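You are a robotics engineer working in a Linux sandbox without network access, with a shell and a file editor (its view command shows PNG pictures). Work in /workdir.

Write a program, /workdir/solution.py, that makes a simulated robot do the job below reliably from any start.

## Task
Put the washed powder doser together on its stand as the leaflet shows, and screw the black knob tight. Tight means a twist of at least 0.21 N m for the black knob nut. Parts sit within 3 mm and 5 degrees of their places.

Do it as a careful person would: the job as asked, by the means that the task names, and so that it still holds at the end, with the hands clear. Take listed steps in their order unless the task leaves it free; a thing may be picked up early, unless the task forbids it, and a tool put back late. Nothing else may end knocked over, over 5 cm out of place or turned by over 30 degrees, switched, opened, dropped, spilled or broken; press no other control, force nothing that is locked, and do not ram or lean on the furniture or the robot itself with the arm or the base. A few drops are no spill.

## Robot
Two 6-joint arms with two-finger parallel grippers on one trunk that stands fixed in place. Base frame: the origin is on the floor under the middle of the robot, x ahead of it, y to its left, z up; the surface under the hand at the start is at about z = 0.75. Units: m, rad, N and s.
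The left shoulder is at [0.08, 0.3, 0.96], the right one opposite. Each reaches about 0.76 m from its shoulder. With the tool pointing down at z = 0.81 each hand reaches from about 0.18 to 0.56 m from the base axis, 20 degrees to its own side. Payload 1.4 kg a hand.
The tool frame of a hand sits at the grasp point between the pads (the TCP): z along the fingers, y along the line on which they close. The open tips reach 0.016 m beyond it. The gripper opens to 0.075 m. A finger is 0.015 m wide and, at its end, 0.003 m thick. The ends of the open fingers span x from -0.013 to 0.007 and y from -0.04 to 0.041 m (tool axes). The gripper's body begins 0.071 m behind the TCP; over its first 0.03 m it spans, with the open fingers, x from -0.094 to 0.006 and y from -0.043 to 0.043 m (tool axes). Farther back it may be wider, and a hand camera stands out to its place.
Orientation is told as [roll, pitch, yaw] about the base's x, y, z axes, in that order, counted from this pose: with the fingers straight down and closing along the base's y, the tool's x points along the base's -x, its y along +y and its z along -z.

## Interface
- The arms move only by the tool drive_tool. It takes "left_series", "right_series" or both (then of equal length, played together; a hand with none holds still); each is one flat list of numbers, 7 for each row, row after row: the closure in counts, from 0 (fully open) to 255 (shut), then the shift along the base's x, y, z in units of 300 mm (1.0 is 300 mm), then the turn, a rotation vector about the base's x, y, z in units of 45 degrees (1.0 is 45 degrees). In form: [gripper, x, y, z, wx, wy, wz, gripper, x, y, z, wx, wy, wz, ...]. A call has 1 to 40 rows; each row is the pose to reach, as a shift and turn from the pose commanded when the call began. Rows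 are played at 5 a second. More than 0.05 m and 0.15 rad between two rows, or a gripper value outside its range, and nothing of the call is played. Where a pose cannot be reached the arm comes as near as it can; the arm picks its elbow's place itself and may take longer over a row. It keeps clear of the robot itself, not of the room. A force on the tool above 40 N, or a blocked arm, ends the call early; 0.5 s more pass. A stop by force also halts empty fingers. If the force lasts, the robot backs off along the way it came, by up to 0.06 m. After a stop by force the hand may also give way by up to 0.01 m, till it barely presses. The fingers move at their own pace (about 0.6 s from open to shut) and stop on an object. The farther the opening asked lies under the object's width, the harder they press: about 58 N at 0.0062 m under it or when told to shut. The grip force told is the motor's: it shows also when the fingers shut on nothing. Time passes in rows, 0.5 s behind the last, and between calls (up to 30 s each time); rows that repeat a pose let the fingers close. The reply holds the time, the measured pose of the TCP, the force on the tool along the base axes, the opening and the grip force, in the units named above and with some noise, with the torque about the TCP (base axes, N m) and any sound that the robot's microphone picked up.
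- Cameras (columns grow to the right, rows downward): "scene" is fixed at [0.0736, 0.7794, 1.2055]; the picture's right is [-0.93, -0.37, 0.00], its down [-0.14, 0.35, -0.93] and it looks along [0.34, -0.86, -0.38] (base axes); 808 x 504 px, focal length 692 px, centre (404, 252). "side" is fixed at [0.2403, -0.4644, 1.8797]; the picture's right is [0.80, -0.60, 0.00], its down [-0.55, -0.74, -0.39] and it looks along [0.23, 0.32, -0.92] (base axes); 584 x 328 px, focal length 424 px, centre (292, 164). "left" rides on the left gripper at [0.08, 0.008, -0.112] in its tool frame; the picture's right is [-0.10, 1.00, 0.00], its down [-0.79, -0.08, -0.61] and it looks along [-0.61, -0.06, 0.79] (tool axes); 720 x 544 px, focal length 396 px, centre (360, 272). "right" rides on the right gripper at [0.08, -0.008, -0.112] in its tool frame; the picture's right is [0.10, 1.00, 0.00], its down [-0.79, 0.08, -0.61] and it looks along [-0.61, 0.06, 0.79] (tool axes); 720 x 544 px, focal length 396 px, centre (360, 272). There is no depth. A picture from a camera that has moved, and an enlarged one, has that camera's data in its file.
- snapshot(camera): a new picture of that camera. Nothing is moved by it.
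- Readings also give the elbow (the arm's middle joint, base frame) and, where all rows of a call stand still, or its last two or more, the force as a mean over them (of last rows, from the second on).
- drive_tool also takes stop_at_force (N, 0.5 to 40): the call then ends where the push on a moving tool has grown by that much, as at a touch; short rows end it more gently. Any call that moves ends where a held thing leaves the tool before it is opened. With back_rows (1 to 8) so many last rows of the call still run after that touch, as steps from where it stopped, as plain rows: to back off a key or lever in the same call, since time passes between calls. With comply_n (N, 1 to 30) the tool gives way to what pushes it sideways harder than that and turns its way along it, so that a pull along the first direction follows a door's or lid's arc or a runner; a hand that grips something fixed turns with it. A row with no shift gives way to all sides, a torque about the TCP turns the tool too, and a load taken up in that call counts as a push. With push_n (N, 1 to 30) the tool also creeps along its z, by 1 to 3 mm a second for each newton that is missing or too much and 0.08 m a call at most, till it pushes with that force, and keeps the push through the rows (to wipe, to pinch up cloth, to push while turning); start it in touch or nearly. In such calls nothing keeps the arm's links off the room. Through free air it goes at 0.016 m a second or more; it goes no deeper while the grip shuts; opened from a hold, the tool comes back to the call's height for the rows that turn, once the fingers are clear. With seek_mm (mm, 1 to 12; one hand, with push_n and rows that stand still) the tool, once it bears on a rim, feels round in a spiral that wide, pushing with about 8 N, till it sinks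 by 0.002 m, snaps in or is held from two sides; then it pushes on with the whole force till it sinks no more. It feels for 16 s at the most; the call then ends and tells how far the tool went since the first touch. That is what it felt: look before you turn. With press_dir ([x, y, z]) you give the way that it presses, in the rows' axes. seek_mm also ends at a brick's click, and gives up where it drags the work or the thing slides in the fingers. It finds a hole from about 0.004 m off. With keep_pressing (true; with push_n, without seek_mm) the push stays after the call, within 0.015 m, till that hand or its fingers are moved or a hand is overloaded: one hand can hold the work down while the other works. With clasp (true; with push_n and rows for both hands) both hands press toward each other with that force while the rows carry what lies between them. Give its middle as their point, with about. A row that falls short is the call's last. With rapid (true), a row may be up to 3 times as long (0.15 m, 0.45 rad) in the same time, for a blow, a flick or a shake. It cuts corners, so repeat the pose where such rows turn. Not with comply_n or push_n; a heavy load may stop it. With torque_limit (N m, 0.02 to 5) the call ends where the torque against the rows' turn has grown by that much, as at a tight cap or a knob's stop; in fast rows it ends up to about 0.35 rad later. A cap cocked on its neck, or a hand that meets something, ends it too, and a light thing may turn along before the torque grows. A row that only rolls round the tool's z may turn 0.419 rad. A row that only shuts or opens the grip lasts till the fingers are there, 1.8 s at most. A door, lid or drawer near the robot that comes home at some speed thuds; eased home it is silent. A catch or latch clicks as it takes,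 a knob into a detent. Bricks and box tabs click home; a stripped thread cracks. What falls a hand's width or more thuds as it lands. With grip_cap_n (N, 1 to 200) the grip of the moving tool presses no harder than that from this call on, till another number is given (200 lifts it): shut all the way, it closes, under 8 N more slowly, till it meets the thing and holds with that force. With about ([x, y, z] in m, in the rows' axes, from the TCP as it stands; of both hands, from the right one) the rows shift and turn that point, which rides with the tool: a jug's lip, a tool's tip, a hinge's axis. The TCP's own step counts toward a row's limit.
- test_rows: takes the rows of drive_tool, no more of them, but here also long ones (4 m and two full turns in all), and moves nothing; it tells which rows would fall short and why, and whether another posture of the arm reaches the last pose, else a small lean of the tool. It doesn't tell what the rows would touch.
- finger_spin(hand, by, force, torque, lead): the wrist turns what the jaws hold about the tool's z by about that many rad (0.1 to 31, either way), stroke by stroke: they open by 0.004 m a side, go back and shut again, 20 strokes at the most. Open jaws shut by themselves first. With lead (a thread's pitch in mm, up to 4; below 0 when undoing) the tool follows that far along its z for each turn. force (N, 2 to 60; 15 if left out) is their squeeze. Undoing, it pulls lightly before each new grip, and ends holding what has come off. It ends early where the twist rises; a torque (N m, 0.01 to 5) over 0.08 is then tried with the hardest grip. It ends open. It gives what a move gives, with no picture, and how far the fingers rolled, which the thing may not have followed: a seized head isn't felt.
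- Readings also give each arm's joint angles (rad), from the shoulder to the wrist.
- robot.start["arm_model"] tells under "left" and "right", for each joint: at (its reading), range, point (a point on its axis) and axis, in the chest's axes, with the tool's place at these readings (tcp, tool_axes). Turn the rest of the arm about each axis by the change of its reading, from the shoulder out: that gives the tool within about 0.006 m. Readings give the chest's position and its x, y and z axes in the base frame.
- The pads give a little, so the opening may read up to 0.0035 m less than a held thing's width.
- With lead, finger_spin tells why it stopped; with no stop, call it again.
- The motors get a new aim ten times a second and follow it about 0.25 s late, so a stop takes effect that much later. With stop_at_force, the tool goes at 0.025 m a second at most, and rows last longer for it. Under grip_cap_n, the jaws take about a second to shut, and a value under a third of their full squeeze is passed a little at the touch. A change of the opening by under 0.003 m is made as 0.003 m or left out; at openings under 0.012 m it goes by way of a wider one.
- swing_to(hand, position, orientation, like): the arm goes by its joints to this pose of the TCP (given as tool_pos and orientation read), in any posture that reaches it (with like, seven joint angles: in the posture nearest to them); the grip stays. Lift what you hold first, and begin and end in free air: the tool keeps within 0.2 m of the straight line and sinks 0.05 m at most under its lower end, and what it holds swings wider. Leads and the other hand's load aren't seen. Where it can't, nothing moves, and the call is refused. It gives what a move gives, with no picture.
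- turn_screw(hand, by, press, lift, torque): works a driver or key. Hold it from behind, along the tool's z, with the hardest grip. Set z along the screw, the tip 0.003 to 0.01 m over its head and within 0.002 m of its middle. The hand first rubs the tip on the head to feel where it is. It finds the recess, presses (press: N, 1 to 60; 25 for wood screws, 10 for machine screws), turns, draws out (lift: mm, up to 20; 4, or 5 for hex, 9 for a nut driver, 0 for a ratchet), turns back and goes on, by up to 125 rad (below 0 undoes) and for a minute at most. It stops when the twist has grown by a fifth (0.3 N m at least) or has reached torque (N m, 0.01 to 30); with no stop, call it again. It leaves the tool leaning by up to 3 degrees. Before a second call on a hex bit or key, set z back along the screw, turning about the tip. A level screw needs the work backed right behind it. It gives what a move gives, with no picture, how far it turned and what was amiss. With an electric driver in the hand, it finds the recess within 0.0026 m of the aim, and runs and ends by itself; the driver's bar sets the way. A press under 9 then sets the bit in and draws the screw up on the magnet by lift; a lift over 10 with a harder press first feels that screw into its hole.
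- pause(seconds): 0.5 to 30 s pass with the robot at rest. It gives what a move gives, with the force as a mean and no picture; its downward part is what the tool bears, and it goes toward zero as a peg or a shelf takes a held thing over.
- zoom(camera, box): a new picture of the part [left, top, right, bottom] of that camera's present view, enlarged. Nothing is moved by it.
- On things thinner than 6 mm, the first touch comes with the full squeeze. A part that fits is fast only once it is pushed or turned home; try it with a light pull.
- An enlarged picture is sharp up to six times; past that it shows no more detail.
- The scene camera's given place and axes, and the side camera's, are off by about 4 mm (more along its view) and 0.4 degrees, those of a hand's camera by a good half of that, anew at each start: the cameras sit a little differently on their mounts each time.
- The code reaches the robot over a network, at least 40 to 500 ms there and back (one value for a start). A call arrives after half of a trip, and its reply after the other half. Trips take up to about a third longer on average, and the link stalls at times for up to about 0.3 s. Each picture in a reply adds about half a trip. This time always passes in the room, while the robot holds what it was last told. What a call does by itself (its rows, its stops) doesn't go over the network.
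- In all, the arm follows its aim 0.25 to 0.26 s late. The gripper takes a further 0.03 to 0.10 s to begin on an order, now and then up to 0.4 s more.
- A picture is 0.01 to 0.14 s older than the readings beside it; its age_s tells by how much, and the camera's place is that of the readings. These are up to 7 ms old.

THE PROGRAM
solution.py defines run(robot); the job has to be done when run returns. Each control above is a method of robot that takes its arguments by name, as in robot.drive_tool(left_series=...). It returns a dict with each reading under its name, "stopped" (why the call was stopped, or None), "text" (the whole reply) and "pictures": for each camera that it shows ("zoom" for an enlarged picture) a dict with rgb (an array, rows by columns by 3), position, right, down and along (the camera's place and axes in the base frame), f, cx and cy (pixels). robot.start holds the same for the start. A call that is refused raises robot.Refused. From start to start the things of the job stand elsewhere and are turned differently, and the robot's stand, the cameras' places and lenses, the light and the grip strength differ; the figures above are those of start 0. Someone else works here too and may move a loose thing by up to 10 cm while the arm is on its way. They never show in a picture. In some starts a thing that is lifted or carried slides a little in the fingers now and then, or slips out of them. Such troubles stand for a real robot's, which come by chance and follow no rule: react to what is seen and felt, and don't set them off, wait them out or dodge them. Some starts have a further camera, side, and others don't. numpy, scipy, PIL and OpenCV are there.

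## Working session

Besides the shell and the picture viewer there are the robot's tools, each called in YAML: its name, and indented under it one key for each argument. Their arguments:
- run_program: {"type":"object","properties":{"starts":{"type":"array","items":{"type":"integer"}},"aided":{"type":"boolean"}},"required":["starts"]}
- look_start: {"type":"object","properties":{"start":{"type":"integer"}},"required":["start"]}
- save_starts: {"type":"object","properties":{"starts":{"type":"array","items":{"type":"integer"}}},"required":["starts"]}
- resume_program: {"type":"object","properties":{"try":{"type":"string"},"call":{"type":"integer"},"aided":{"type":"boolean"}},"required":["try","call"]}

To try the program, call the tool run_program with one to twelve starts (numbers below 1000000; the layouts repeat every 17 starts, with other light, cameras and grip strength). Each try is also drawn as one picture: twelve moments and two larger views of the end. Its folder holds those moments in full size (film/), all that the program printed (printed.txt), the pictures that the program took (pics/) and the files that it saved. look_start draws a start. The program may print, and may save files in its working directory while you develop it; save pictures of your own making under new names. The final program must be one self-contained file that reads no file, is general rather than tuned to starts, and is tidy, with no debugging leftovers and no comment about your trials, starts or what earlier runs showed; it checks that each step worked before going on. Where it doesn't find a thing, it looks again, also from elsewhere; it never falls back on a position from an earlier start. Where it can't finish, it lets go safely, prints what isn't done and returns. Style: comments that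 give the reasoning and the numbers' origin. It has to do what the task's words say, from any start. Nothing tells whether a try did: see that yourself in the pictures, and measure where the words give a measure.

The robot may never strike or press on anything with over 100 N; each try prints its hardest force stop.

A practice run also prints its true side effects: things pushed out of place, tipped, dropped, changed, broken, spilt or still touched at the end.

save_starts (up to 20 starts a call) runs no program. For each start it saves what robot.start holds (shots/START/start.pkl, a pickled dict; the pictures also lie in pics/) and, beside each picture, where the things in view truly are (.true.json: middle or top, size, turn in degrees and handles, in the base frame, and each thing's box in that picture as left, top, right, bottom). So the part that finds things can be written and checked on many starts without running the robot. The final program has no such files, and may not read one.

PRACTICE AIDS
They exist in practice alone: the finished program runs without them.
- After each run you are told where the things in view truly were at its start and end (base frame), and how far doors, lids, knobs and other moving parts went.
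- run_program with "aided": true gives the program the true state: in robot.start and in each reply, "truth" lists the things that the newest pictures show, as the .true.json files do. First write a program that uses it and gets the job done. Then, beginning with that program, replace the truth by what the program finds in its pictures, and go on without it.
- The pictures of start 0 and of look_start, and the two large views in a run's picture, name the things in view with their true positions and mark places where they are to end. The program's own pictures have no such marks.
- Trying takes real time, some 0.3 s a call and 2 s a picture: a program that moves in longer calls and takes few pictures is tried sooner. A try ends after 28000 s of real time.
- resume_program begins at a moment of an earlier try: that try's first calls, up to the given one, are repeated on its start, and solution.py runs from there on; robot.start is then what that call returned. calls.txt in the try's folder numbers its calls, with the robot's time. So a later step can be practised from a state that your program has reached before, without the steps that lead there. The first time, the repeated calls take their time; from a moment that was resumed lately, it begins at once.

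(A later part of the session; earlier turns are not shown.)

```bash
cd /workdir && cat src/1_shapes.py
```

```text
"""Put the powder doser together on its stand and screw the black knob tight.

The leaflet's order is: spout, white wear plate, blue wheel, three cups, yellow top plate,
hopper, knob.  The fits have about 0.25 mm of play and 1 mm chamfers, while the arms' readings
are millimetres and degrees off.  So all is done by sight: models of the parts are fitted to the
edges in the hand cameras' pictures, one hand watching while the other one puts a part in.

Units are m, rad and N, except in the parts' drawings, which are in mm.  A pose is a 4 x 4 matrix.
"""
import collections
import copy
import functools
import itertools

import cv2
import numpy as np
from scipy.spatial import ConvexHull

MM = 1e-3
DEG = np.pi / 180
TABLE = 0.75                       # the table's height; the arms are calibrated to agree with it
UP = np.array([0.0, 0.0, 1.0])
DOWN = np.diag([-1.0, 1.0, -1.0])  # the tool's axes at orientation [0, 0, 0]


class Trouble(Exception):
    """A step could not be done."""


# ---------------------------------------------------------------------------------------- poses

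def turn(vector):
    return cv2.Rodrigues(np.asarray(vector, float))[0]


def turn_vector(R):
    """Inverse of turn(); cv2's own rounds tiny turns to zero."""
    axis = np.array([R[2, 1] - R[1, 2], R[0, 2] - R[2, 0], R[1, 0] - R[0, 1]]) / 2
    sine, cosine = np.linalg.norm(axis), (np.trace(R) - 1) / 2
    if sine < 1e-4:
        return axis if cosine > 0 else cv2.Rodrigues(np.ascontiguousarray(R))[0].ravel()
    return axis / sine * np.arctan2(sine, cosine)


def pose(position=(0, 0, 0), R=None):
    T = np.eye(4)
    T[:3, 3] = position
    if R is not None:
        T[:3, :3] = R
    return T


def upright(position, yaw=0.0):
    return pose(position, turn(UP * yaw))


def inverse(T):
    return pose(-T[:3, :3].T @ T[:3, 3], T[:3, :3].T)


def apply(T, points):
    return points @ T[:3, :3].T + T[:3, 3]


def shifted(T, shift):
    return pose(T[:3, 3] + shift, T[:3, :3])


def nudged(T, step):
    """T shifted by step[:3] and turned about its own origin by step[3:], both in base axes."""
    return pose(T[:3, 3] + step[:3], turn(step[3:]) @ T[:3, :3])


def step_between(start, end):
    return np.r_[end[:3, 3] - start[:3, 3], turn_vector(end[:3, :3] @ start[:3, :3].T)]


def yaw_of(T):
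    return np.arctan2(T[1, 0], T[0, 0])


def lean_of(T):
    return np.arccos(np.clip(T[2, 2], -1, 1))


def wrapped(angle, period=2 * np.pi):
    return (angle + period / 2) % period - period / 2


def heading(azimuth):
    return np.array([np.cos(azimuth), np.sin(azimuth), 0.0])


def tool_axes(azimuth, tilt):
    """Fingers closing level, pointing toward azimuth and tilted up from straight down."""
    return turn(UP * azimuth) @ turn([0, -tilt, 0]) @ DOWN


def cross(a, b):
    """np.cross along the last axis, without its overhead."""
    return a[..., [1, 2, 0]] * b[..., [2, 0, 1]] - a[..., [2, 0, 1]] * b[..., [1, 2, 0]]


# --------------------------------------------------------------------------------------- shapes

class Shape:
    """A solid made of upright turned pieces, bores through them, and convex blocks.

    A turned piece or bore is (x, y, [(z, radius), ...]); a block is a list of corners.
    The solid's visible edges are its rings, its boxes' edges, the given lines and its outline.
    """
    PITCH = 0.5 * MM  # spacing of the points kept along an edge

    def __init__(self, turned=(), bores=(), boxes=(), blocks=(), lines=()):
        cones, runs = [], []
        for sign, pieces in ((1, turned), (-1, bores)):
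            for x, y, profile in pieces:
                cones += [(x, y, z0, z1, r0, r1, sign / MM)
                          for (z0, r0), (z1, r1) in zip(profile, profile[1:]) if z1 > z0]
                runs += [self.ring(x * MM, y * MM, z * MM, r * MM) for z, r in profile]
        self.cones = np.array(cones, float).reshape(-1, 7) * MM
        blocks, lines = list(blocks), list(lines)
        for low, high in boxes:
            corners = np.array(list(itertools.product(*zip(low, high))))
            blocks.append(corners)
            lines += [(a, b) for a, b in itertools.combinations(corners, 2) if np.sum(a != b) == 1]
        self.blocks = [np.unique(ConvexHull(np.array(b) * MM).equations.round(7), axis=0) for b in blocks]
        self.runs = runs + [self.line(np.array(a) * MM, np.array(b) * MM) for a, b in lines]
        corners = [np.array(b) * MM for b in blocks] + [points for points, _ in self.runs]
        low, high = np.vstack(corners).min(0), np.vstack(corners).max(0)
        self.middle, self.extent, self.height = (low + high) / 2, np.linalg.norm(high - low) / 2, high[2]
        self.points = np.vstack([points[::12] for points, _ in self.runs] or corners)

    @classmethod
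    def ring(cls, x, y, z, radius):
        count = int(2 * np.pi * radius / cls.PITCH)
        angle = np.arange(count) * 2 * np.pi / count
        c, s = np.cos(angle), np.sin(angle)
        return np.c_[x + radius * c, y + radius * s, z + 0 * c], np.c_[-s, c, 0 * c]

    @classmethod
    def line(cls, a, b):
        length = np.linalg.norm(b - a)
        count = max(1, int(length / cls.PITCH))
        return a + np.outer((np.arange(count) + 0.5) / count, b - a), np.tile((b - a) / length, (count, 1))

    def edges(self, eye, spacing):
        """Points and tangents on all edges as they lie for this eye, hidden ones included."""
        runs = list(self.runs)
        for x, y, z0, z1, r0, r1, sign in self.cones:
            if sign < 0 or z1 - z0 < 3 * MM:
                continue
            away = np.hypot(eye[0] - x, eye[1] - y)
            grazing = (r0 + (r1 - r0) / (z1 - z0) * (eye[2] - z0)) / max(away, MM)
            if abs(grazing) < 1:
                for side in (-1, 1):
                    out = heading(np.arctan2(eye[1] - y, eye[0] - x) + side * np.arccos(grazing))
                    runs.append(self.line([x, y, z0] + r0 * out, [x, y, z1] + r1 * out))
        stride = max(1, round(spacing / self.PITCH))
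        return tuple(np.vstack([run[k][stride // 2::stride] for run in runs]) for k in (0, 1))

    def thickness(self, points, eye):
        """How much of the solid lies between each point and the eye."""
        way = eye - points
        length = np.linalg.norm(way, axis=1)
        way = way / length[:, None]
        way[np.abs(way) < 1e-9] = 1e-9
        total = np.zeros(len(points))
        if len(self.cones):
            x, y, z0, z1, r0, r1, sign = self.cones.T[:, :, None]
            (px, py, pz), (dx, dy, dz) = points.T, way.T
            slope = (r1 - r0) / (z1 - z0)
            radius, growth = r0 + slope * (pz - z0), slope * dz
            a = dx * dx + dy * dy - growth ** 2
            a[np.abs(a) < 1e-12] = 1e-12
            b = (px - x) * dx + (py - y) * dy - radius * growth
            root = np.sqrt(np.maximum(b * b - a * ((px - x) ** 2 + (py - y) ** 2 - radius ** 2), 0))
            first, last = -b / a - root / np.abs(a), -b / a + root / np.abs(a)
            # A ray steeper than the cone's flank stays inside it toward the cone's wide end.
            enter = np.where(a > 0, first, np.where(growth > 0, last, -np.inf))
            leave = np.where(a > 0, last, np.where(growth > 0, np.inf, first))
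            ends = (z0 - pz) / dz, (z1 - pz) / dz
            enter = np.maximum(np.maximum(enter, np.minimum(*ends)), 0)
            leave = np.minimum(np.minimum(leave, np.maximum(*ends)), length)
            total += (sign * np.maximum(leave - enter, 0)).sum(0)
        for planes in self.blocks:
            rate = way @ planes[:, :3].T
            rate[np.abs(rate) < 1e-9] = 1e-9
            reach = -(points @ planes[:, :3].T + planes[:, 3] + 1e-6) / rate
            enter = np.maximum(np.where(rate < 0, reach, 0).max(1), 0)
            leave = np.minimum(np.where(rate > 0, reach, np.inf).min(1), length)
            total += np.maximum(leave - enter, 0)
        return total

    def clearance(self, points):
        """Least distance of the points from the solid with its bores filled; below 0 inside."""
        least = np.inf
        outer = self.cones[self.cones[:, 6] > 0]
        if len(outer):
            x, y, z0, z1, r0, r1, _ = outer.T[:, :, None]
            px, py, pz = points.T
            aside = np.hypot(px - x, py - y) - (r0 + (r1 - r0) * np.clip((pz - z0) / (z1 - z0), 0, 1))
            above = np.maximum(z0 - pz, pz - z1)
            least = (np.hypot(np.maximum(aside, 0), np.maximum(above, 0))
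                     + np.minimum(np.maximum(aside, above), 0)).min()
        for planes in self.blocks:
            least = min(least, (points @ planes[:, :3].T + planes[:, 3]).max(1).min())
        return least


def chamfered_bore(x, y, radius, low, high, chamfer=1.0):
    return x, y, [(low, radius + chamfer), (low + chamfer, radius), (high - chamfer, radius),
                  (high, radius + chamfer)]


# The drawings were measured by fitting them to enlarged pictures (good to about 0.1 mm).
# A part's origin is the middle of its underside.  The stand's is the foot of its spindle, with
# x to the right and y to the rear as the leaflet shows it.
STAND_HEIGHT = 85 * MM
CUP_HOLES = [(0.0, -40.0), (34.64, 20.0), (-34.64, 20.0)]  # on a circle of 40 mm, one in front
STAND = Shape(
    turned=[(0, 0, [(0, 5), (56.1, 5), (57.5, 3.6)]),
            (-86, 40, [(0, 9), (45.5, 9), (45.5, 4), (58, 4), (59.3, 2.7)]),
            (86, 40, [(0, 9), (45.5, 9), (45.5, 3.7), (62.5, 3.7)])],
    bores=[chamfered_bore(0, -40, 12.25, -8, 0)],
    boxes=[((-102, -70, -8), (102, 70, 0)),
           ((-102, -60, -85), (-94, 60, -8)), ((94, -60, -85), (102, 60, -8))])
# Behind the stand the leaflet leans back and the powder tubs stand; the hands keep out of there.
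BACKDROP = Shape(blocks=[[(x, y, z) for x in (40, 650) for y, z in ((88, -85), (185, 225), (260, 225), (260, -85))],
                         list(itertools.product((-650, 40), (103, 260), (-85, 32)))])


class Kind:
    """A kind of part: its shape, how it is held and how it goes onto the stand (all in mm).

    face:   height and radii of rings on its top, by which it is looked for
    grips:  radius of the round that is gripped, height of the fingertips, top of that round
    seat:   where its origin ends up on the stand
    entry:  how far above the seat it first meets what it fits on or in
    period: the turn after which it looks the same; None if it is round
    key:    how far from its axis it has to fit on something, so that its turn matters
    """

    def __init__(self, name, shape, face, grips, seat, entry, period=None, key=0):
        self.name, self.shape, self.period, self.key = name, shape, period, key * MM
        self.girth = shape.cones[:, 4:6].max()
        self.face = face[0] * MM, np.array(face[1]) * MM
        self.grips, self.seat, self.entry = np.array(grips) * MM, np.array(seat) * MM, entry * MM


SPOUT = Kind(
    "outlet spout",
    Shape(turned=[(0, 0, [(0, 10.7), (1.3, 12), (36, 12), (36, 17), (43, 17), (44, 16)])],
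          bores=[(0, 0, [(0, 10), (34, 10), (44, 11.9)])]),
    face=(44, [11.9, 16.5]), grips=[(17, 34.5, 43)], seat=(0, -40, -36), entry=36)
WHITE = Kind(
    "white wear plate",
    Shape(turned=[(0, 0, [(0, 64), (8, 64), (8, 12), (28.6, 12), (30, 10.6)])],
          bores=[(0, 0, [(0, 5.25), (30, 5.25)]), chamfered_bore(0, -40, 17.45, 0, 8)]),
    face=(8, [64]), grips=[(12, 11.5, 28)], seat=(0, 0, 0), entry=57.5, period=2 * np.pi, key=40)
WHEEL = Kind(
    "blue cup wheel",
    Shape(turned=[(0, 0, [(0, 62), (12, 62), (12, 18), (23.4, 18)])],
          bores=[(0, 0, [(0, 12.2), (23.4, 12.2)])] + [chamfered_bore(*c, 13.25, 0, 12) for c in CUP_HOLES]),
    face=(12, [62]), grips=[(18, 13.5, 23.4)], seat=(0, 0, 8), entry=22, period=2 * np.pi / 3, key=15)
CUP = Kind(
    "measuring cup",
    Shape(turned=[(0, 0, [(0, 11.6), (1.4, 13), (11.6, 13), (11.6, 16), (23.6, 16), (23.6, 13),
                          (33.8, 13), (35.2, 11.6)])],
          bores=[(0, 0, [(0, 10.25), (35.2, 10.25)])]),
    face=(35.2, [10.25, 12.3]), grips=[(16, 13.5, 23.6), (13, 25, 33.8)], seat=(0, 0, 8.4), entry=11.6)
YELLOW = Kind(
    "yellow top plate",
    Shape(turned=[(0, 0, [(0, 62), (12, 62), (12, 14), (28, 14)])],
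          bores=[(0, 0, [(0, 5.2), (28, 5.2)])] + [chamfered_bore(*c, 13.35, 0, 12, 1.2) for c in CUP_HOLES]),
    face=(12, [62]), grips=[(14, 14.5, 28)], seat=(0, 0, 32), entry=25.5, period=2 * np.pi / 3, key=40)
HOPPER = Kind(
    "powder hopper",
    Shape(turned=[(0, 0, [(6, 15.5), (18, 15.5), (52, 36), (82, 36)])],
          bores=[(0, 0, [(52, 34.8), (82, 34.8)])] + [chamfered_bore(x, 0, 4.25, 0, 6, 0.85) for x in (-86, 86)],
          boxes=[((-100, -18, 0), (100, 18, 6))]),
    face=(82, [35.4]), grips=[(36, 50, 82)], seat=(0, 40, 45.2), entry=17, period=np.pi, key=86)
KNOB = Kind(
    "black knob nut",
    Shape(turned=[(0, 0, [(0, 8.6), (9, 8.6), (9, 15.8), (21, 15.8), (22, 14.8)])],
          bores=[(0, 0, [(0, 4.1), (22, 4.1)])]),
    face=(22, [15.3]), grips=[(16, 6, 21), (16, 9, 21)], seat=(86, 40, 58.4), entry=4.1)
THREAD = 7.25 * MM  # the knob's seat is where its thread begins; it is screwed down this far from there
LEAD = 1.25 * MM    # for each turn: M8
ORDER = [SPOUT, WHITE, WHEEL, CUP, CUP, CUP, YELLOW, HOPPER, KNOB]


# The hand, in its tool frame (mm), from the robot's data and from pictures of it.  Each finger
# is a triangular plate, straight on the camera's side (+x) and thickening toward its root.
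FULLY_OPEN = 75 * MM
FINGER_SECTIONS = [(16, -5, 3), (-12, -28, 7), (-54, -75, 24), (-71, -94, 26)]  # z, far x, thickness
FINGER_BACK = 7                                                                # near x
FINGERTIP = np.array([FINGER_BACK, 0, 16]) * MM  # the lowest corner when the tool is tilted
HAND_BOXES = [((-94, -43, -85), (8, 43, -54)),     # slides
              ((-74, -30, -200), (-14, 30, -85)),  # motors
              ((-14, -9, -128), (80, 9, -117))]    # the camera's stalk
CAMERA_CUBE = [(89 + dx, y, -121 + dz) for y in (-20, 20) for dx, dz in ((16, 2), (-2, 16), (-16, -2), (2, -16))]


def finger_blocks(opening, margin=0.0):
    blocks = []
    for side in (-1, 1):
        sections = [[(x, side * (opening / MM / 2 + y), z + margin * (z > 0))
                     for x in (far - margin, FINGER_BACK + margin) for y in (-margin / 2, thick + margin)]
                    for z, far, thick in FINGER_SECTIONS]
        blocks += [a + b for a, b in zip(sections, sections[1:])]
    return blocks


@functools.lru_cache(None)
def hand_shape(opening):
    """What the hand hides in a picture, with a margin for its own uncertain place."""
    boxes = [list(itertools.product(*zip(*box))) for box in HAND_BOXES[:2]]
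    return Shape(blocks=finger_blocks(opening, margin=1.5) + boxes)


@functools.lru_cache(None)
def hand_points(opening):
    """Points along the hand's edges, for keeping it clear of things."""
    points = []
    boxes = [list(itertools.product(*zip(*box))) for box in HAND_BOXES]
    for blocks, pitch in ((finger_blocks(opening), 6), (boxes + [CAMERA_CUBE], 16)):
        for corners in blocks:
            for a, b in itertools.combinations(np.array(corners, float), 2):
                points.append(np.linspace(a, b, 2 + int(np.linalg.norm(b - a) / pitch)))
    points = np.vstack(points)
    return points[np.unique((points / 3).round(), axis=0, return_index=True)[1]] * MM


def finger_outline(opening):
    """The fingers' outline as their own camera sees it, averaged over many camera mountings."""
    lines = []
    for side in (-1, 1):
        y = opening / MM / 2
        for path in ([(-9.4, y, 9), (-19.1, y, -3), (-26.5, y, -15), (-34.8, y, -27)],
                     [(7.3, y + 3, 9), (7.3, y + 5.2, -3), (7.3, y + 6.9, -13), (7.3, y + 11.8, -25),
                      (7.3, y + 17.7, -39), (7.3, y + 23.4, -53)],
                     [(5.3, y, 14.3), (-2.7, y, 14.3)], [(6.3, y + 0.5, 14.6), (6.3, y + 2.5, 14.6)]):
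            path = np.array(path) * [1, side, 1]
            lines += list(zip(path, path[1:]))
    return Shape(lines=lines)
```

```bash
cd /workdir && cat src/2_vision.py
```

```text
# --------------------------------------------------------------------------------------- vision

class Frame:
    """A pose.  With a covariance (of a step as in nudged()) fit() may change it."""

    def __init__(self, T, covariance=None):
        self.T = T
        self.expect(T, covariance)

    def expect(self, T, covariance):
        self.T, self.prior, self.covariance = T, T, covariance


def spread(level, height, lean, yaw):
    """The covariance of a pose from its four kinds of standard deviation."""
    return np.diag(np.array([level, level, height, lean, lean, yaw]) ** 2)


class Body:
    """A shape in a frame; several can share one, as the cups share the wheel's."""

    def __init__(self, shape, frame, offset=np.eye(4), kind=None):
        self.shape, self.frame, self.offset, self.kind = shape, frame, offset, kind

    @property
    def T(self):
        return self.frame.T @ self.offset

    @property
    def middle(self):
        return apply(self.T, self.shape.middle)


class View:
    """A picture and the frame of its camera (x right, y down, z along the view).

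    arm and q tell which arm took it at which angles; hands are the bodies of the hands in it.
    """

    def __init__(self, picture, frame, arm=None, hands=()):
        self.frame, self.rgb = frame, picture["rgb"]
        self.arm, self.q, self.hands = arm, arm and arm.q, list(hands)
        self.f, self.centre = picture["f"], np.array([picture["cx"], picture["cy"]]) - 0.5
        self.size = np.array(self.rgb.shape[1::-1])
        # The square root evens out the contrast of edges on dark and on bright things.
        self.image = cv2.GaussianBlur(16 * np.sqrt(self.rgb.astype(np.float32) + 4), (0, 0), 0.8)
        dx, dy = (cv2.Sobel(self.image, cv2.CV_32F, *axis, scale=1 / 8) for axis in ((1, 0), (0, 1)))
        strength = np.sqrt((dx * dx + dy * dy).sum(2))
        self.noise = max(0.7, float(np.percentile(strength[::3, ::3], 30)))
        # The edges, thinned to their crests, as the cosine and sine of twice their direction.
        cos2, sin2 = (dx * dx - dy * dy).sum(2), 2 * (dx * dy).sum(2)
        angle = np.arctan2(sin2, cos2) / 2
        u, v = np.meshgrid(*(np.arange(n, dtype=np.float32) for n in self.size))
        weight = 1 / (strength ** 2 + (1.5 + 2.5 * self.noise) ** 2)
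        for side in (-1, 1):
            weight *= strength >= cv2.remap(strength, u + side * np.cos(angle), v + side * np.sin(angle),
                                            cv2.INTER_LINEAR)
        self.crests, self.maps = np.dstack([cos2 * weight, sin2 * weight]), {}

    @property
    def eye(self):
        return self.frame.T[:3, 3]

    def project(self, points):
        local = (points - self.eye) @ self.frame.T[:3, :3]
        return self.centre + self.f * local[..., :2] / np.maximum(local[..., 2:], MM)

    def shows(self, pixels, border=4):
        return np.all((pixels > border) & (pixels < self.size - 1 - border), axis=-1)

    def scale(self, point):
        """Pixels per metre at a point."""
        return self.f / max((point - self.eye) @ self.frame.T[:3, 2], 0.05)

    def normals(self, points, tangents):
        """The points' pixels, the edges' normals there, and how long the tangents look."""
        pixels = self.project(points)
        along = (self.project(points + 1e-4 * tangents) - pixels) / 1e-4
        length = np.maximum(np.linalg.norm(along, axis=-1), 1e-9)
        return pixels, along[..., ::-1] * [1, -1] / length[..., None], length

    def nearest_edges(self, pixels, normals, reach):
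        """Distance along each normal to the nearest clear edge within reach; nan without one."""
        steps = np.arange(-reach - 1, reach + 1.01, 0.5)
        profile = 0
        for aside in (-2, -1, 0, 1, 2):
            grid = (pixels + aside * normals[:, ::-1] * [1, -1])[:, None] + normals[:, None] * steps[:, None]
            profile = profile + cv2.remap(self.image, grid.astype(np.float32), None, cv2.INTER_LINEAR,
                                          borderMode=cv2.BORDER_REPLICATE) / 5
        slope = np.linalg.norm(profile[:, 2:] - profile[:, :-2], axis=2)
        before, here, after, steps = slope[:, :-2], slope[:, 1:-1], slope[:, 2:], steps[2:-2]
        merit = ((here > before) & (here >= after) & (here > 1.5 + 1.3 * self.noise)) \
            * np.minimum(here, 12) * np.exp(-0.5 * (steps / (0.6 * reach)) ** 2)
        best = np.arange(len(pixels)), merit.argmax(1)
        between = 0.25 * (before - after)[best] / np.minimum((before - 2 * here + after)[best], -1e-6)
        return np.where(merit[best] > 0, steps[best[1]] + between, np.nan)

    def direction_map(self, blur):
        """The crests smeared over blur pixels, in bytes: a clear edge comes to 50."""
        if blur not in self.maps:
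            smeared = 50 * 2.5 * blur * cv2.GaussianBlur(self.crests, (0, 0), blur)
            self.maps[blur] = np.clip(smeared, -127, 127).round().astype(np.int8)
        return self.maps[blur]

    def agreement(self, points, tangents, shifts, blur):
        """For each shift of these edge points, how many of them lie on edges of their direction.

        Plain or speckled ground counts about nothing.
        """
        _, (nx, ny), _ = (x.T for x in self.normals(points + shifts.mean(0), tangents))
        wanted = np.float32(np.c_[nx * nx - ny * ny, 2 * nx * ny] / 50)
        points, shifts = (np.float32(x @ self.frame.T[:3, :3]) for x in (points - self.eye, shifts))
        counts = []
        for some in np.array_split(shifts, 1 + len(shifts) // 500):
            x, y, z = (some[:, k, None] + points[:, k] for k in range(3))
            scale = np.float32(self.f) / np.maximum(z, np.float32(MM))
            found = cv2.remap(self.direction_map(blur), x * scale + np.float32(self.centre[0]),
                              y * scale + np.float32(self.centre[1]), cv2.INTER_NEAREST)
            counts.append(np.clip(found[..., 0] * wanted[:, 0] + found[..., 1] * wanted[:, 1], -0.5, 1).sum(1))
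        return np.concatenate(counts)

    def colour(self, points):
        u, v = np.clip(self.project(points) + 0.5, 0, self.size - 1).astype(int).T
        return np.median(self.rgb[v, u], axis=0)


def unhidden(points, eye, bodies):
    """Which of the points no body hides from the eye."""
    free = np.ones(len(points), bool)
    if not len(points):
        return free
    middle = points.mean(0)
    sight, width = middle - eye, np.linalg.norm(points - middle, axis=1).max()
    for body in bodies:
        nearest = eye + sight * np.clip((body.middle - eye) @ sight / (sight @ sight), 0, 1)
        if np.linalg.norm(body.middle - nearest) > width + body.shape.extent:
            continue
        if free.any():
            to_body = inverse(body.T)
            free[free] = body.shape.thickness(apply(to_body, points[free]), apply(to_body, eye)) < 0.3 * MM
    return free


def visible_edges(view, body, scene, pixels_apart=4):
    """Points and tangents, in the body's own axes, on those of its edges that the view shows."""
    T = body.T
    points, tangents = body.shape.edges(apply(inverse(T), view.eye), pixels_apart / view.scale(body.middle))
    keep = view.shows(view.project(apply(T, points)))
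    keep[keep] = unhidden(apply(T, points[keep]), view.eye, [body, *(b for b in scene if b is not body), *view.hands])
    return points[keep], tangents[keep]


def fit(views, bodies, scene=(), reaches=(6, 4, 3, 2, 2)):
    """Move the free frames of cameras and bodies till the bodies' edges lie on the pictures'.

    Bodies in scene only hide things.  Each round looks for edges within its reach (pixels) and
    takes robust least-squares steps.  Returns for each body the share of its edge points that
    lie within a pixel of an edge, and their number.
    """
    frames = list({id(x.frame): x.frame for x in [*views, *bodies] if x.frame.covariance is not None}.values())
    column = {id(frame): slice(6 * k, 6 * k + 6) for k, frame in enumerate(frames)}
    prior = np.zeros((6 * len(frames),) * 2)
    for frame in frames:
        prior[column[id(frame)], column[id(frame)]] = np.linalg.inv(frame.covariance)
    scene = list(bodies) + [b for b in scene if b not in bodies]
    for number, reach in enumerate(reaches):
        if number % 3 == 0:
            seen = [(view, body, *visible_edges(view, body, scene)) for view in views for body in bodies]
        rows, misses, weights = [np.zeros((0, len(prior)))], [[]], [[]]
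        tally = {body: np.zeros(2) for body in bodies}
        for view, body, points, tangents in seen:
            if not len(points):
                continue
            points = apply(body.T, points)
            pixels, normals, length = view.normals(points, tangents @ body.T[:3, :3].T)
            weight = np.clip(length / view.scale(body.middle), 0.2, 1)  # foreshortened edges crowd
            miss = view.nearest_edges(pixels, normals, reach)
            tally[body] += weight[np.abs(miss) < 1].sum(), weight.sum()
            R = view.frame.T[:3, :3]
            local = (points - view.eye) @ R
            pull = np.c_[normals, -(normals * local[:, :2]).sum(1) / local[:, 2]] @ R.T * view.f / local[:, 2:]
            row = np.zeros((len(points), len(prior)))
            for frame, sign in ((body.frame, 1), (view.frame, -1)):
                if id(frame) in column:
                    row[:, column[id(frame)]] += sign * np.c_[pull, cross(points - frame.T[:3, 3], pull)]
            found = np.isfinite(miss)
            rows.append(row[found])
            misses.append(miss[found])
            weights.append(weight[found])
        if not frames:
            continue
        J, miss, weight = np.vstack(rows), np.concatenate(misses), np.concatenate(weights)
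        home = np.concatenate([step_between(frame.T, frame.prior) for frame in frames])
        step = np.zeros(len(prior))
        for _ in range(6):
            # A point counts as good to a pixel or more, since its neighbours' errors are alike.
            w = weight / (1 + ((miss - J @ step) / (0.3 * reach)) ** 2) ** 2 / (0.5 * reach) ** 2
            normal = J.T @ (J * w[:, None]) + prior
            step = np.linalg.solve(normal, J.T @ (w * miss) + prior @ home)
        posterior = np.linalg.inv(normal)
        for frame in frames:
            frame.T = nudged(frame.T, step[column[id(frame)]])
            frame.posterior = posterior[column[id(frame)], column[id(frame)]]
    return {body: (hits / max(count, 1), count) for body, (hits, count) in tally.items()}


def grid(*ranges):
    """All combinations of steps; each range is (reach to either side, step), or 0 for none."""
    axes = [np.arange(-round(r[0] / r[1]), round(r[0] / r[1]) + 1) * r[1] if r else [0.0] for r in ranges]
    return np.stack(np.meshgrid(*axes, indexing="ij"), -1).reshape(-1, len(axes))


def matches(views, bodies, scene, shifts, tolerance, most=160):
    """For each shift of the bodies, the share of their edges that the pictures bear out.

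    tolerance (m) is how far off an edge may be; most is how many points to use in a view.
    """
    hits, count = np.zeros(len(shifts)), 10  # a few stray points are no match
    for view in views:
        edges = [(body.T, *visible_edges(view, body, scene)) for body in bodies]
        points = np.vstack([apply(T, points) for T, points, _ in edges])
        tangents = np.vstack([tangents @ T[:3, :3].T for T, _, tangents in edges])
        if len(points):
            stride = 1 + len(points) // most
            blur = float(2 ** np.round(np.log2(np.clip(tolerance * view.scale(points.mean(0)), 1, 8))))
            hits += view.agreement(points[::stride], tangents[::stride], shifts, blur)
            count += len(points[::stride])
    return hits / count


def slide(views, body, scene, shifts, tolerance, poses=None, most=160):
    """Try a body at all these shifts (of these poses) and leave it where it matches best."""
    best = -1.0, body.frame.T
    for body.frame.T in poses or [body.frame.T]:
        scores = matches(views, [body], scene, shifts, tolerance, most)
        if scores.max() > best[0]:
            best = scores.max(), shifted(body.frame.T, shifts[scores.argmax()])
    body.frame.T = best[1]
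    return best[0]


def register(view, bodies, scene):
    """Correct the pose of a view's camera, up to a centimetre off, by bodies whose places are known."""
    before, shifts = view.frame.T, grid(*[(10 * MM, 1.5 * MM)] * 3)
    best = shifts[matches([view], bodies, scene, shifts, 1.2 * MM, most=500).argmax()]
    view.frame.expect(before, spread(3 * MM, 3 * MM, 0.4 * DEG, 0.4 * DEG))
    view.frame.T = shifted(before, -best)
    fit([view], bodies, scene, reaches=(8, 6, 4))
    for hand in view.hands:  # they are known relative to the camera
        hand.frame.T = view.frame.T @ inverse(before) @ hand.T


def tiles(places, size=0.06):
    """The places in groups over each of which a thing looks about the same."""
    cells = np.floor(places[:, :2] / size) @ [1000, 1]
    order = np.argsort(cells, kind="stable")
    return np.split(places[order], np.flatnonzero(np.diff(cells[order])) + 1) if len(places) else []


def peaks(places, scores, apart, most, least):
    """The best places, no two nearer to each other than apart."""
    scores, found = scores.copy(), []
    while len(found) < most and len(scores) and scores.max() > least:
        found.append(scores.argmax())
        scores[np.linalg.norm(places - places[found[-1]], axis=1) < apart] = -1
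    return found


def ring_places(view, kind, scene, places):
    """Those places on the table where the view shows rings like the ones on a part's top."""
    height, radii = kind.face
    groups = tiles(places[view.shows(view.project(places + UP * height), border=-20)])
    if not groups:
        return []
    around = np.array([heading(a) for a in np.arange(20) * np.pi / 10])
    points = np.vstack([UP * height + radius * around for radius in radii])
    tangents = np.tile(cross(UP, around), (len(radii), 1))
    places = np.vstack(groups)
    blur = 1.0 if view.scale(places.mean(0)) < 1500 else 2.0
    scores = np.concatenate([view.agreement(points, tangents, group, blur) for group in groups]) / len(points)
    found = places[peaks(places, scores, max(radii), 7 if max(radii) < 0.03 else 3, 0.25)]
    return found[unhidden(found + UP * (height + MM), view.eye, [*scene, *view.hands])]


def looks_like(kind, view, body, scene):
    """Whether the colour of a part's top suits its kind, by a wide margin for tinted light."""
    height, radii = kind.face
    radius = {WHITE: 60 * MM, WHEEL: 58 * MM, YELLOW: 58 * MM, KNOB: 10 * MM}.get(kind)
    if radius is None:
        return True
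    points = apply(body.T, Shape.ring(0, 0, height, radius)[0][::4])
    points = points[view.shows(view.project(points)) & unhidden(points, view.eye, [*scene, *view.hands])]
    if len(points) < 5:
        return False
    red, green, blue = view.colour(points)
    return {WHITE: min(red, green, blue) > max(90, 0.6 * max(red, green, blue)),
            WHEEL: blue > 1.5 * red and blue > 1.15 * green,
            YELLOW: red > 1.5 * blue,
            KNOB: max(red, green, blue) < 115}[kind]


def match_on_table(views, kind, T, scene, reach, any_yaw):
    """Fit a part that stands on the table within reach of pose T.  Returns it, and fit()'s two figures."""
    body = Body(kind.shape, Frame(T), kind=kind)
    if kind.period and any_yaw:
        turned = [upright(T[:3, 3], yaw) for yaw in np.arange(0, kind.period, 4 * DEG)]
        slide(views, body, scene, grid((reach, reach / 2), (reach, reach / 2), 0), 2 * MM, turned, most=400)
    # The arms sag differently from posture to posture, so even the table's height is in doubt.
    step = max(reach / 7, MM)
    slide(views, body, scene, grid((reach, step), (reach, step), (0.8 * reach, step)), 0.8 * step)
    found = body.T
    body.frame.expect(upright([*found[:2, 3], TABLE], yaw_of(found)), spread(5 * MM, 3 * MM, 0.8 * DEG, 8 * DEG))
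    body.frame.T = found
    share, count = fit(views, [body], scene, reaches=(6, 4, 3, 2, 2) if reach > 5 * MM else (4, 3, 2, 2))[body]
    body.frame.covariance = None
    if count < 25 or not any(looks_like(kind, view, body, scene) for view in views):
        share = 0.0
    return body, share, count


def find_stand(view):
    """The stand's pose for a camera whose own pose may still be 6 degrees off, or None.

    Its top and posts are tried all over the table, turned up to 45 degrees from facing the robot.
    """
    places = grid((0.2, 6 * MM), (0.42, 6 * MM), 0) + [0.58, 0, TABLE + STAND_HEIGHT]
    places = places[view.shows(view.project(places))]
    if not len(places):
        return None
    middle = places[np.linalg.norm(view.project(places) - view.size * [0.5, 0.25], axis=1).argmin()]
    guesses = []
    for yaw in np.arange(-135, -44, 4) * DEG:
        body = Body(STAND, Frame(upright(middle, yaw)))
        points, tangents = STAND.edges(apply(inverse(body.T), view.eye), 14 / view.scale(middle))
        seen = unhidden(apply(body.T, points), view.eye, [body])
        R = body.T[:3, :3]
        scores = view.agreement(middle + points[seen] @ R.T, tangents[seen] @ R.T, places - middle, 4.0) / seen.sum()
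        guesses += [(scores[k], upright(places[k], yaw)) for k in peaks(places, scores, 0.015, 2, 0.05)]
    best = 0.55, None
    for _, T in sorted(guesses, key=lambda guess: -guess[0])[:10]:
        body = Body(STAND, Frame(T, spread(0.03, 0.03, 5 * DEG, 10 * DEG)))
        share, count = fit([view], [body], reaches=(20, 16, 12, 12, 9, 9, 6, 6, 4, 3, 2, 2))[body]
        if share > best[0] and count > 150 and lean_of(body.T) < 12 * DEG:
            best = share, body.T
    return best[1]
```

```bash
cd /workdir && cat src/3_arm.py
```

```text
# ----------------------------------------------------------------------------------------- arms

JOINTS = [0, 1, 3, 4, 5, 6]  # the third of the seven angles in a reading belongs to no joint
# Friction holds a joint still while its command is within this much of it (measured by moving
# to and fro; each arm goes on learning its own).  At the tool that comes to 8 mm in height.
DEAD_BAND = np.array([4.5, 17, 9, 8, 10, 7]) * 1e-3
RUN_UP = np.array([10, 26, 26, 26, 18, 15]) * 1e-3  # enough for each joint to be sliding steadily
BENT_ELBOW = 0.55  # the arm is straight at 0.24; the last 0.3 rad add only 6 mm of reach
# Balls round the hand (tool frame: x, y, z, radius), for keeping the two arms apart.
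HAND_BALLS = np.array([(-5, -30, -5, 25), (-5, 30, -5, 25), (-20, -30, -55, 45), (-20, 30, -55, 45),
                       (-65, -25, -65, 45), (-65, 25, -65, 45), (-44, 0, -120, 45),
                       (30, 0, -122, 25), (85, 0, -121, 28)]) * MM


def from_axes(axes):
    """The turn whose columns are nearest to these three rounded axes."""
    u, _, v = np.linalg.svd(np.array(axes, float).T)
    return u @ v


def camera_pose(picture):
    return pose(picture["position"], from_axes([picture["right"], picture["down"], picture["along"]]))


def eased(count):
    """Fractions of a way, starting and ending slowly; the longest step is 1.5 / count."""
    s = np.arange(1, count + 1) / count
    return s * s * (3 - 2 * s)


class Arm:
    """One arm.  q is its joint angles as read; pose is where its tool truly is.

    The two differ by an offset in each joint's zero and a small one at the flange, which
    Workplace.calibrate() finds.
    """

    def __init__(self, robot, name):
        self.robot, self.name = robot, name
        model = robot.start["arm_model"][name]
        chest = pose(robot.start["chest position"], from_axes(robot.start["chest axes"]))
        self.home, self.limits = np.array(model["at"])[JOINTS], np.array(model["range"])[JOINTS]
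        self.pivots = apply(chest, np.array(model["point"])[JOINTS])
        axes = np.array(model["axis"])[JOINTS] @ chest[:3, :3].T
        self.axes = axes / np.linalg.norm(axes, axis=1)[:, None]
        self.tool = chest @ pose(model["tcp"], from_axes(model["tool_axes"]))
        self.side = np.sign(self.pivots[0, 1])
        self.offsets, self.flange = np.zeros(6), np.zeros(6)
        self.read(robot.start)
        self.given_mount = inverse(self.chain(self.q)[2]) @ camera_pose(robot.start["pictures"][name])
        self.mount = self.given_mount
        self.command, self.closure = self.q, 0.0
        # A joint moves once its command leads it by centre + band or by centre - band.
        self.centre, self.band, self.last_way = np.zeros(6), DEAD_BAND, np.zeros(6)
        self.arrivals = 0  # how often in a row it has come to nearly the same pose
        self.load, self.grasp = None, None  # the body in the fingers, and its pose in the tool frame
        self.lens = View(robot.start["pictures"][name], Frame(np.eye(4)))

    # Kinematics

    def chain(self, q):
        """The joints' pivots and axes and the tool's pose, by the robot's own model."""
        R, shift, pivots, axes = np.eye(3), np.zeros(3), [], []
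        for pivot, axis, angle in zip(self.pivots, self.axes, q - self.home):
            pivots.append(R @ pivot + shift)
            axes.append(R @ axis)
            R = R @ turn(axis * angle)
            shift = pivots[-1] - R @ pivot
        return np.array(pivots), np.array(axes), pose(shift, R) @ self.tool

    def jacobian(self, q, point):
        pivots, axes, _ = self.chain(q)
        return np.c_[cross(axes, point - pivots), axes].T

    def unchain(self, T, q):
        """Inverse of chain() by Newton's method from q; None where it finds no answer."""
        for _ in range(14):
            pivots, axes, here = self.chain(q)
            miss = step_between(here, T)
            if np.abs(miss).max() < 1e-5:
                return q
            J = np.c_[cross(axes, here[:3, 3] - pivots), axes].T
            step = np.linalg.solve(J.T @ J + 1e-7 * np.eye(6), J.T @ miss)
            q = q + step / max(1, np.abs(step).max() / 0.5)
        return None

    def pose_at(self, q):
        return self.chain(q + self.offsets)[2] @ nudged(np.eye(4), self.flange)

    @property
    def pose(self):
        return self.pose_at(self.q)

    def bearing(self, point):
        return np.arctan2(point[1] - self.pivots[0, 1], point[0] - self.pivots[0, 0])

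    def leeway(self, q):
        """How far the joints are from the ends of their useful ranges."""
        return min((q - self.limits[:, 0]).min() - 0.06, (self.limits[:, 1] - q).min() - 0.06, q[2] - BENT_ELBOW)

    def angles(self, T, near=None, slack=0.0):
        """The angles that put the tool truly at T, or None if that is out of reach."""
        if near is None:
            near = np.r_[self.bearing(T[:3, 3]) * self.axes[0, 2], self.home[1:3], 0.5, self.home[4:]]
        q = self.unchain(T @ inverse(nudged(np.eye(4), self.flange)), near + self.offsets)
        return None if q is None or self.leeway(q - self.offsets) < -slack else q - self.offsets

    def balls(self, q):
        """Middles and radii of balls that cover the arm from the elbow on, and its load."""
        pivots, _, T = self.chain(q + self.offsets)
        links = np.vstack([np.linspace(pivots[2], pivots[3], 6), pivots[4:]])
        middles, radii = [links, apply(T, HAND_BALLS[:, :3])], [np.full(len(links), 0.05), HAND_BALLS[:, 3]]
        if self.load:
            middles.append([apply(T @ self.grasp, self.load.shape.middle)])
            radii.append([0.8 * self.load.shape.extent])
        return np.vstack(middles), np.concatenate(radii)

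    # Readings

    def read(self, reply):
        roll, pitch, yaw = reply[self.name + "_orientation"]
        T = pose(reply[self.name + "_tool_pos"], turn([0, 0, yaw]) @ turn([0, pitch, 0]) @ turn([roll, 0, 0]) @ DOWN)
        self.q = np.array(reply[self.name + "_joint angles"])[JOINTS]
        self.refine(T)
        self.opening = reply[self.name + "_gripper_width"]
        self.torque = np.array(reply[self.name + "_wrist_torque"])

    def refine(self, T):
        """The tool's pose is told more finely than the angles are."""
        q = self.unchain(T, self.q)
        self.q = self.q if q is None else q

    def picture(self, box=None):
        if box is None:
            picture = self.robot.snapshot(camera=self.name)["pictures"][self.name]
        else:
            picture = self.robot.zoom(camera=self.name, box=box)["pictures"]["zoom"]
        self.refine(camera_pose(picture) @ inverse(self.given_mount))
        return picture

    # Moves

    def play(self, commands, **options):
        """Send these commanded angles as rows.  Returns why the robot stopped, or None."""
        steps, last = [], self.command
        for command in commands:
            way = step_between(self.chain(last)[2], self.chain(command)[2])
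            count = 1 + int(max(np.linalg.norm(way[:3]) / 0.045, np.linalg.norm(way[3:]) / 0.14))
            steps += list(np.linspace(last, command, count + 1)[1:])
            last = command
        for first in range(0, len(steps), 40):
            origin, rows = self.chain(self.command)[2], []
            for self.command in steps[first:first + 40]:
                way = step_between(origin, self.chain(self.command)[2])
                rows += [self.closure, *(way[:3] / 0.3), *(way[3:] / (45 * DEG))]
            reply = self.robot.drive_tool(**{self.name + "_series": [float(x) for x in rows]}, **options)
            self.read(reply)
            note_call(self, reply, len(rows) // 7)  #dev
            if reply["stopped"] or "out of reach" in reply["text"]:
                self.command, self.last_way = self.q + self.centre, np.zeros(6)
                if reply["stopped"]:
                    return reply["stopped"]
        return None

    def learn(self, ways, gain):
        """After a free move: what the joints that moved these ways lag is the edge of their band."""
        lead = self.command - self.q
        surprise = lead - self.centre - ways * self.band
        wider = np.where(ways * self.last_way < 0, ways * surprise, 0)
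        self.band = np.clip(self.band + 0.1 * wider, 0.5 * DEAD_BAND, 2.5 * DEAD_BAND)
        self.centre = np.where(ways != 0, self.centre + gain * (lead - self.centre - ways * self.band),
                               np.clip(self.centre, lead - self.band, lead + self.band))
        self.last_way = np.where(ways != 0, ways, self.last_way)

    def follow(self, path, touching=False, **options):
        """Move through these angles, leading each joint by its dead band.

        The path starts from where the arm is, so a push that was left over is given up first.
        A joint that has less than its play (0.003 rad) to go isn't turned round for that.
        """
        start, commands, ways = self.q, [], np.zeros(6)
        lead = np.clip(self.command - start, self.centre - 1.2 * self.band, self.centre + 1.2 * self.band)
        for k, (before, q) in enumerate(zip([start, *path], path)):
            ahead = path[min(k + 1, len(path) - 1)] - before
            ways = np.where(np.abs(ahead) > 0.003, np.sign(ahead), ways)
            lead = np.where(ways != 0, self.centre + ways * self.band, lead)
            if not commands:  # take up most of the slack first, so that all joints start together
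                commands.append(start + 0.8 * lead + 0.2 * (self.command - start))
            commands.append(q + lead)
        stopped = self.play(commands + commands[-1:], **options)
        self.arrivals = 0
        if not (touching or stopped):
            self.learn(ways, gain=0.5)
        return stopped

    def straight(self, T, pace=0.012):
        """Angles along the straight way to T, at most pace (m) apart; None if out of reach."""
        start = self.pose
        way = step_between(start, T)
        count = 1 + int(1.5 * max(np.linalg.norm(way[:3]), 0.2 * np.linalg.norm(way[3:])) / pace)
        path = [self.q]
        for fraction in eased(count):
            path.append(self.angles(nudged(start, fraction * way), path[-1], slack=0.045))
            if path[-1] is None:
                return None
        return path[1:]

    def between(self, start, end):
        """Angles from start to end, all joints together, in rows of about 0.03 m or 0.1 rad."""
        step = step_between(self.pose_at(start), self.pose_at(end))
        length = max(np.linalg.norm(step[:3]), 0.3 * np.linalg.norm(step[3:]), 0.2 * np.abs(end - start).max())
        return list(start + np.outer(eased(2 + int(length / 0.022)), end - start)) if length > MM else []

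    def move(self, T, pace=0.012, touching=False):
        path = self.straight(T, pace)
        if path is None:
            raise Trouble("a pose is out of reach")
        return self.follow(path, touching)

    def arrive(self, T, onward=-UP, within=1.0 * MM, tries=3):
        """Come to T precisely, ready to go on in the direction onward.

        Small corrections drown in the joints' friction and play.  So, as on a machine tool, each
        joint backs off and takes a run-up, always from the same side.  That scatters by 0.7 mm
        across the way and twice as much along it; the lag is averaged over the tries.
        """
        q = self.angles(T, self.q, slack=0.03)
        if q is None:
            raise Trouble("a pose is out of reach")
        J = self.jacobian(q + self.offsets, T[:3, 3])
        rates = np.linalg.solve(J, np.r_[onward * 12 * MM, 0, 0, 0])
        choices = np.array(list(itertools.product((1, -1), repeat=6)))
        moves = choices * RUN_UP @ J[:3].T
        merits = choices @ rates + 0.5 * moves @ onward - np.linalg.norm(cross(moves, onward), axis=1)
        ways = self.last_way if self.arrivals and self.last_way.all() else choices[merits.argmax()]
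        for _ in range(tries):
            back, lead = q + self.centre - ways * (RUN_UP + self.band), self.centre + ways * self.band
            if self.play([back, back, *(q + lead - np.outer([0.8, 0.45, 0.15, 0, 0], ways * RUN_UP))]):
                return
            self.learn(ways, gain=1 / (1.25 + self.arrivals))
            self.arrivals = min(self.arrivals + 1, 2)
            miss = step_between(self.pose, T)[:3]
            note("arrive", self.name, ways, step_between(self.pose, T) * 1000)  #dev
            if np.linalg.norm(cross(miss, onward)) < within and abs(miss @ onward) < 3 * within:
                return

    def wiggle(self, depth, radius):
        """Push down as if to go depth further (0.35 N a mm), while circling to break the friction."""
        steps = np.linalg.inv(self.jacobian(self.q + self.offsets, self.pose[:3, 3]))[:, :3]
        down = self.centre - np.sign(steps[:, 2]) * self.band * (np.abs(steps[:, 2]) > 0.3)
        sizes = np.r_[np.linspace(0.4, 1, 6), np.linspace(1, 0, 10)]
        self.play([self.q + down + steps @ (heading(k * np.pi / 3) * radius * size - UP * depth * min(1, 0.4 + k / 10))
                   for k, size in enumerate(sizes)])
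        self.last_way = np.zeros(6)

    def relax(self):
        """Stop pushing on whatever the tool touches."""
        self.last_way = np.zeros(6)
        self.play([self.q + self.centre] * 2)

    def open(self, opening):
        self.closure = 255 * max(0.0, 1 - opening / FULLY_OPEN)
        self.load = None
        self.play([self.command] * 2)

    def shut(self, force):
        self.closure = 255.0
        self.play([self.command] * 3, grip_cap_n=force)
```

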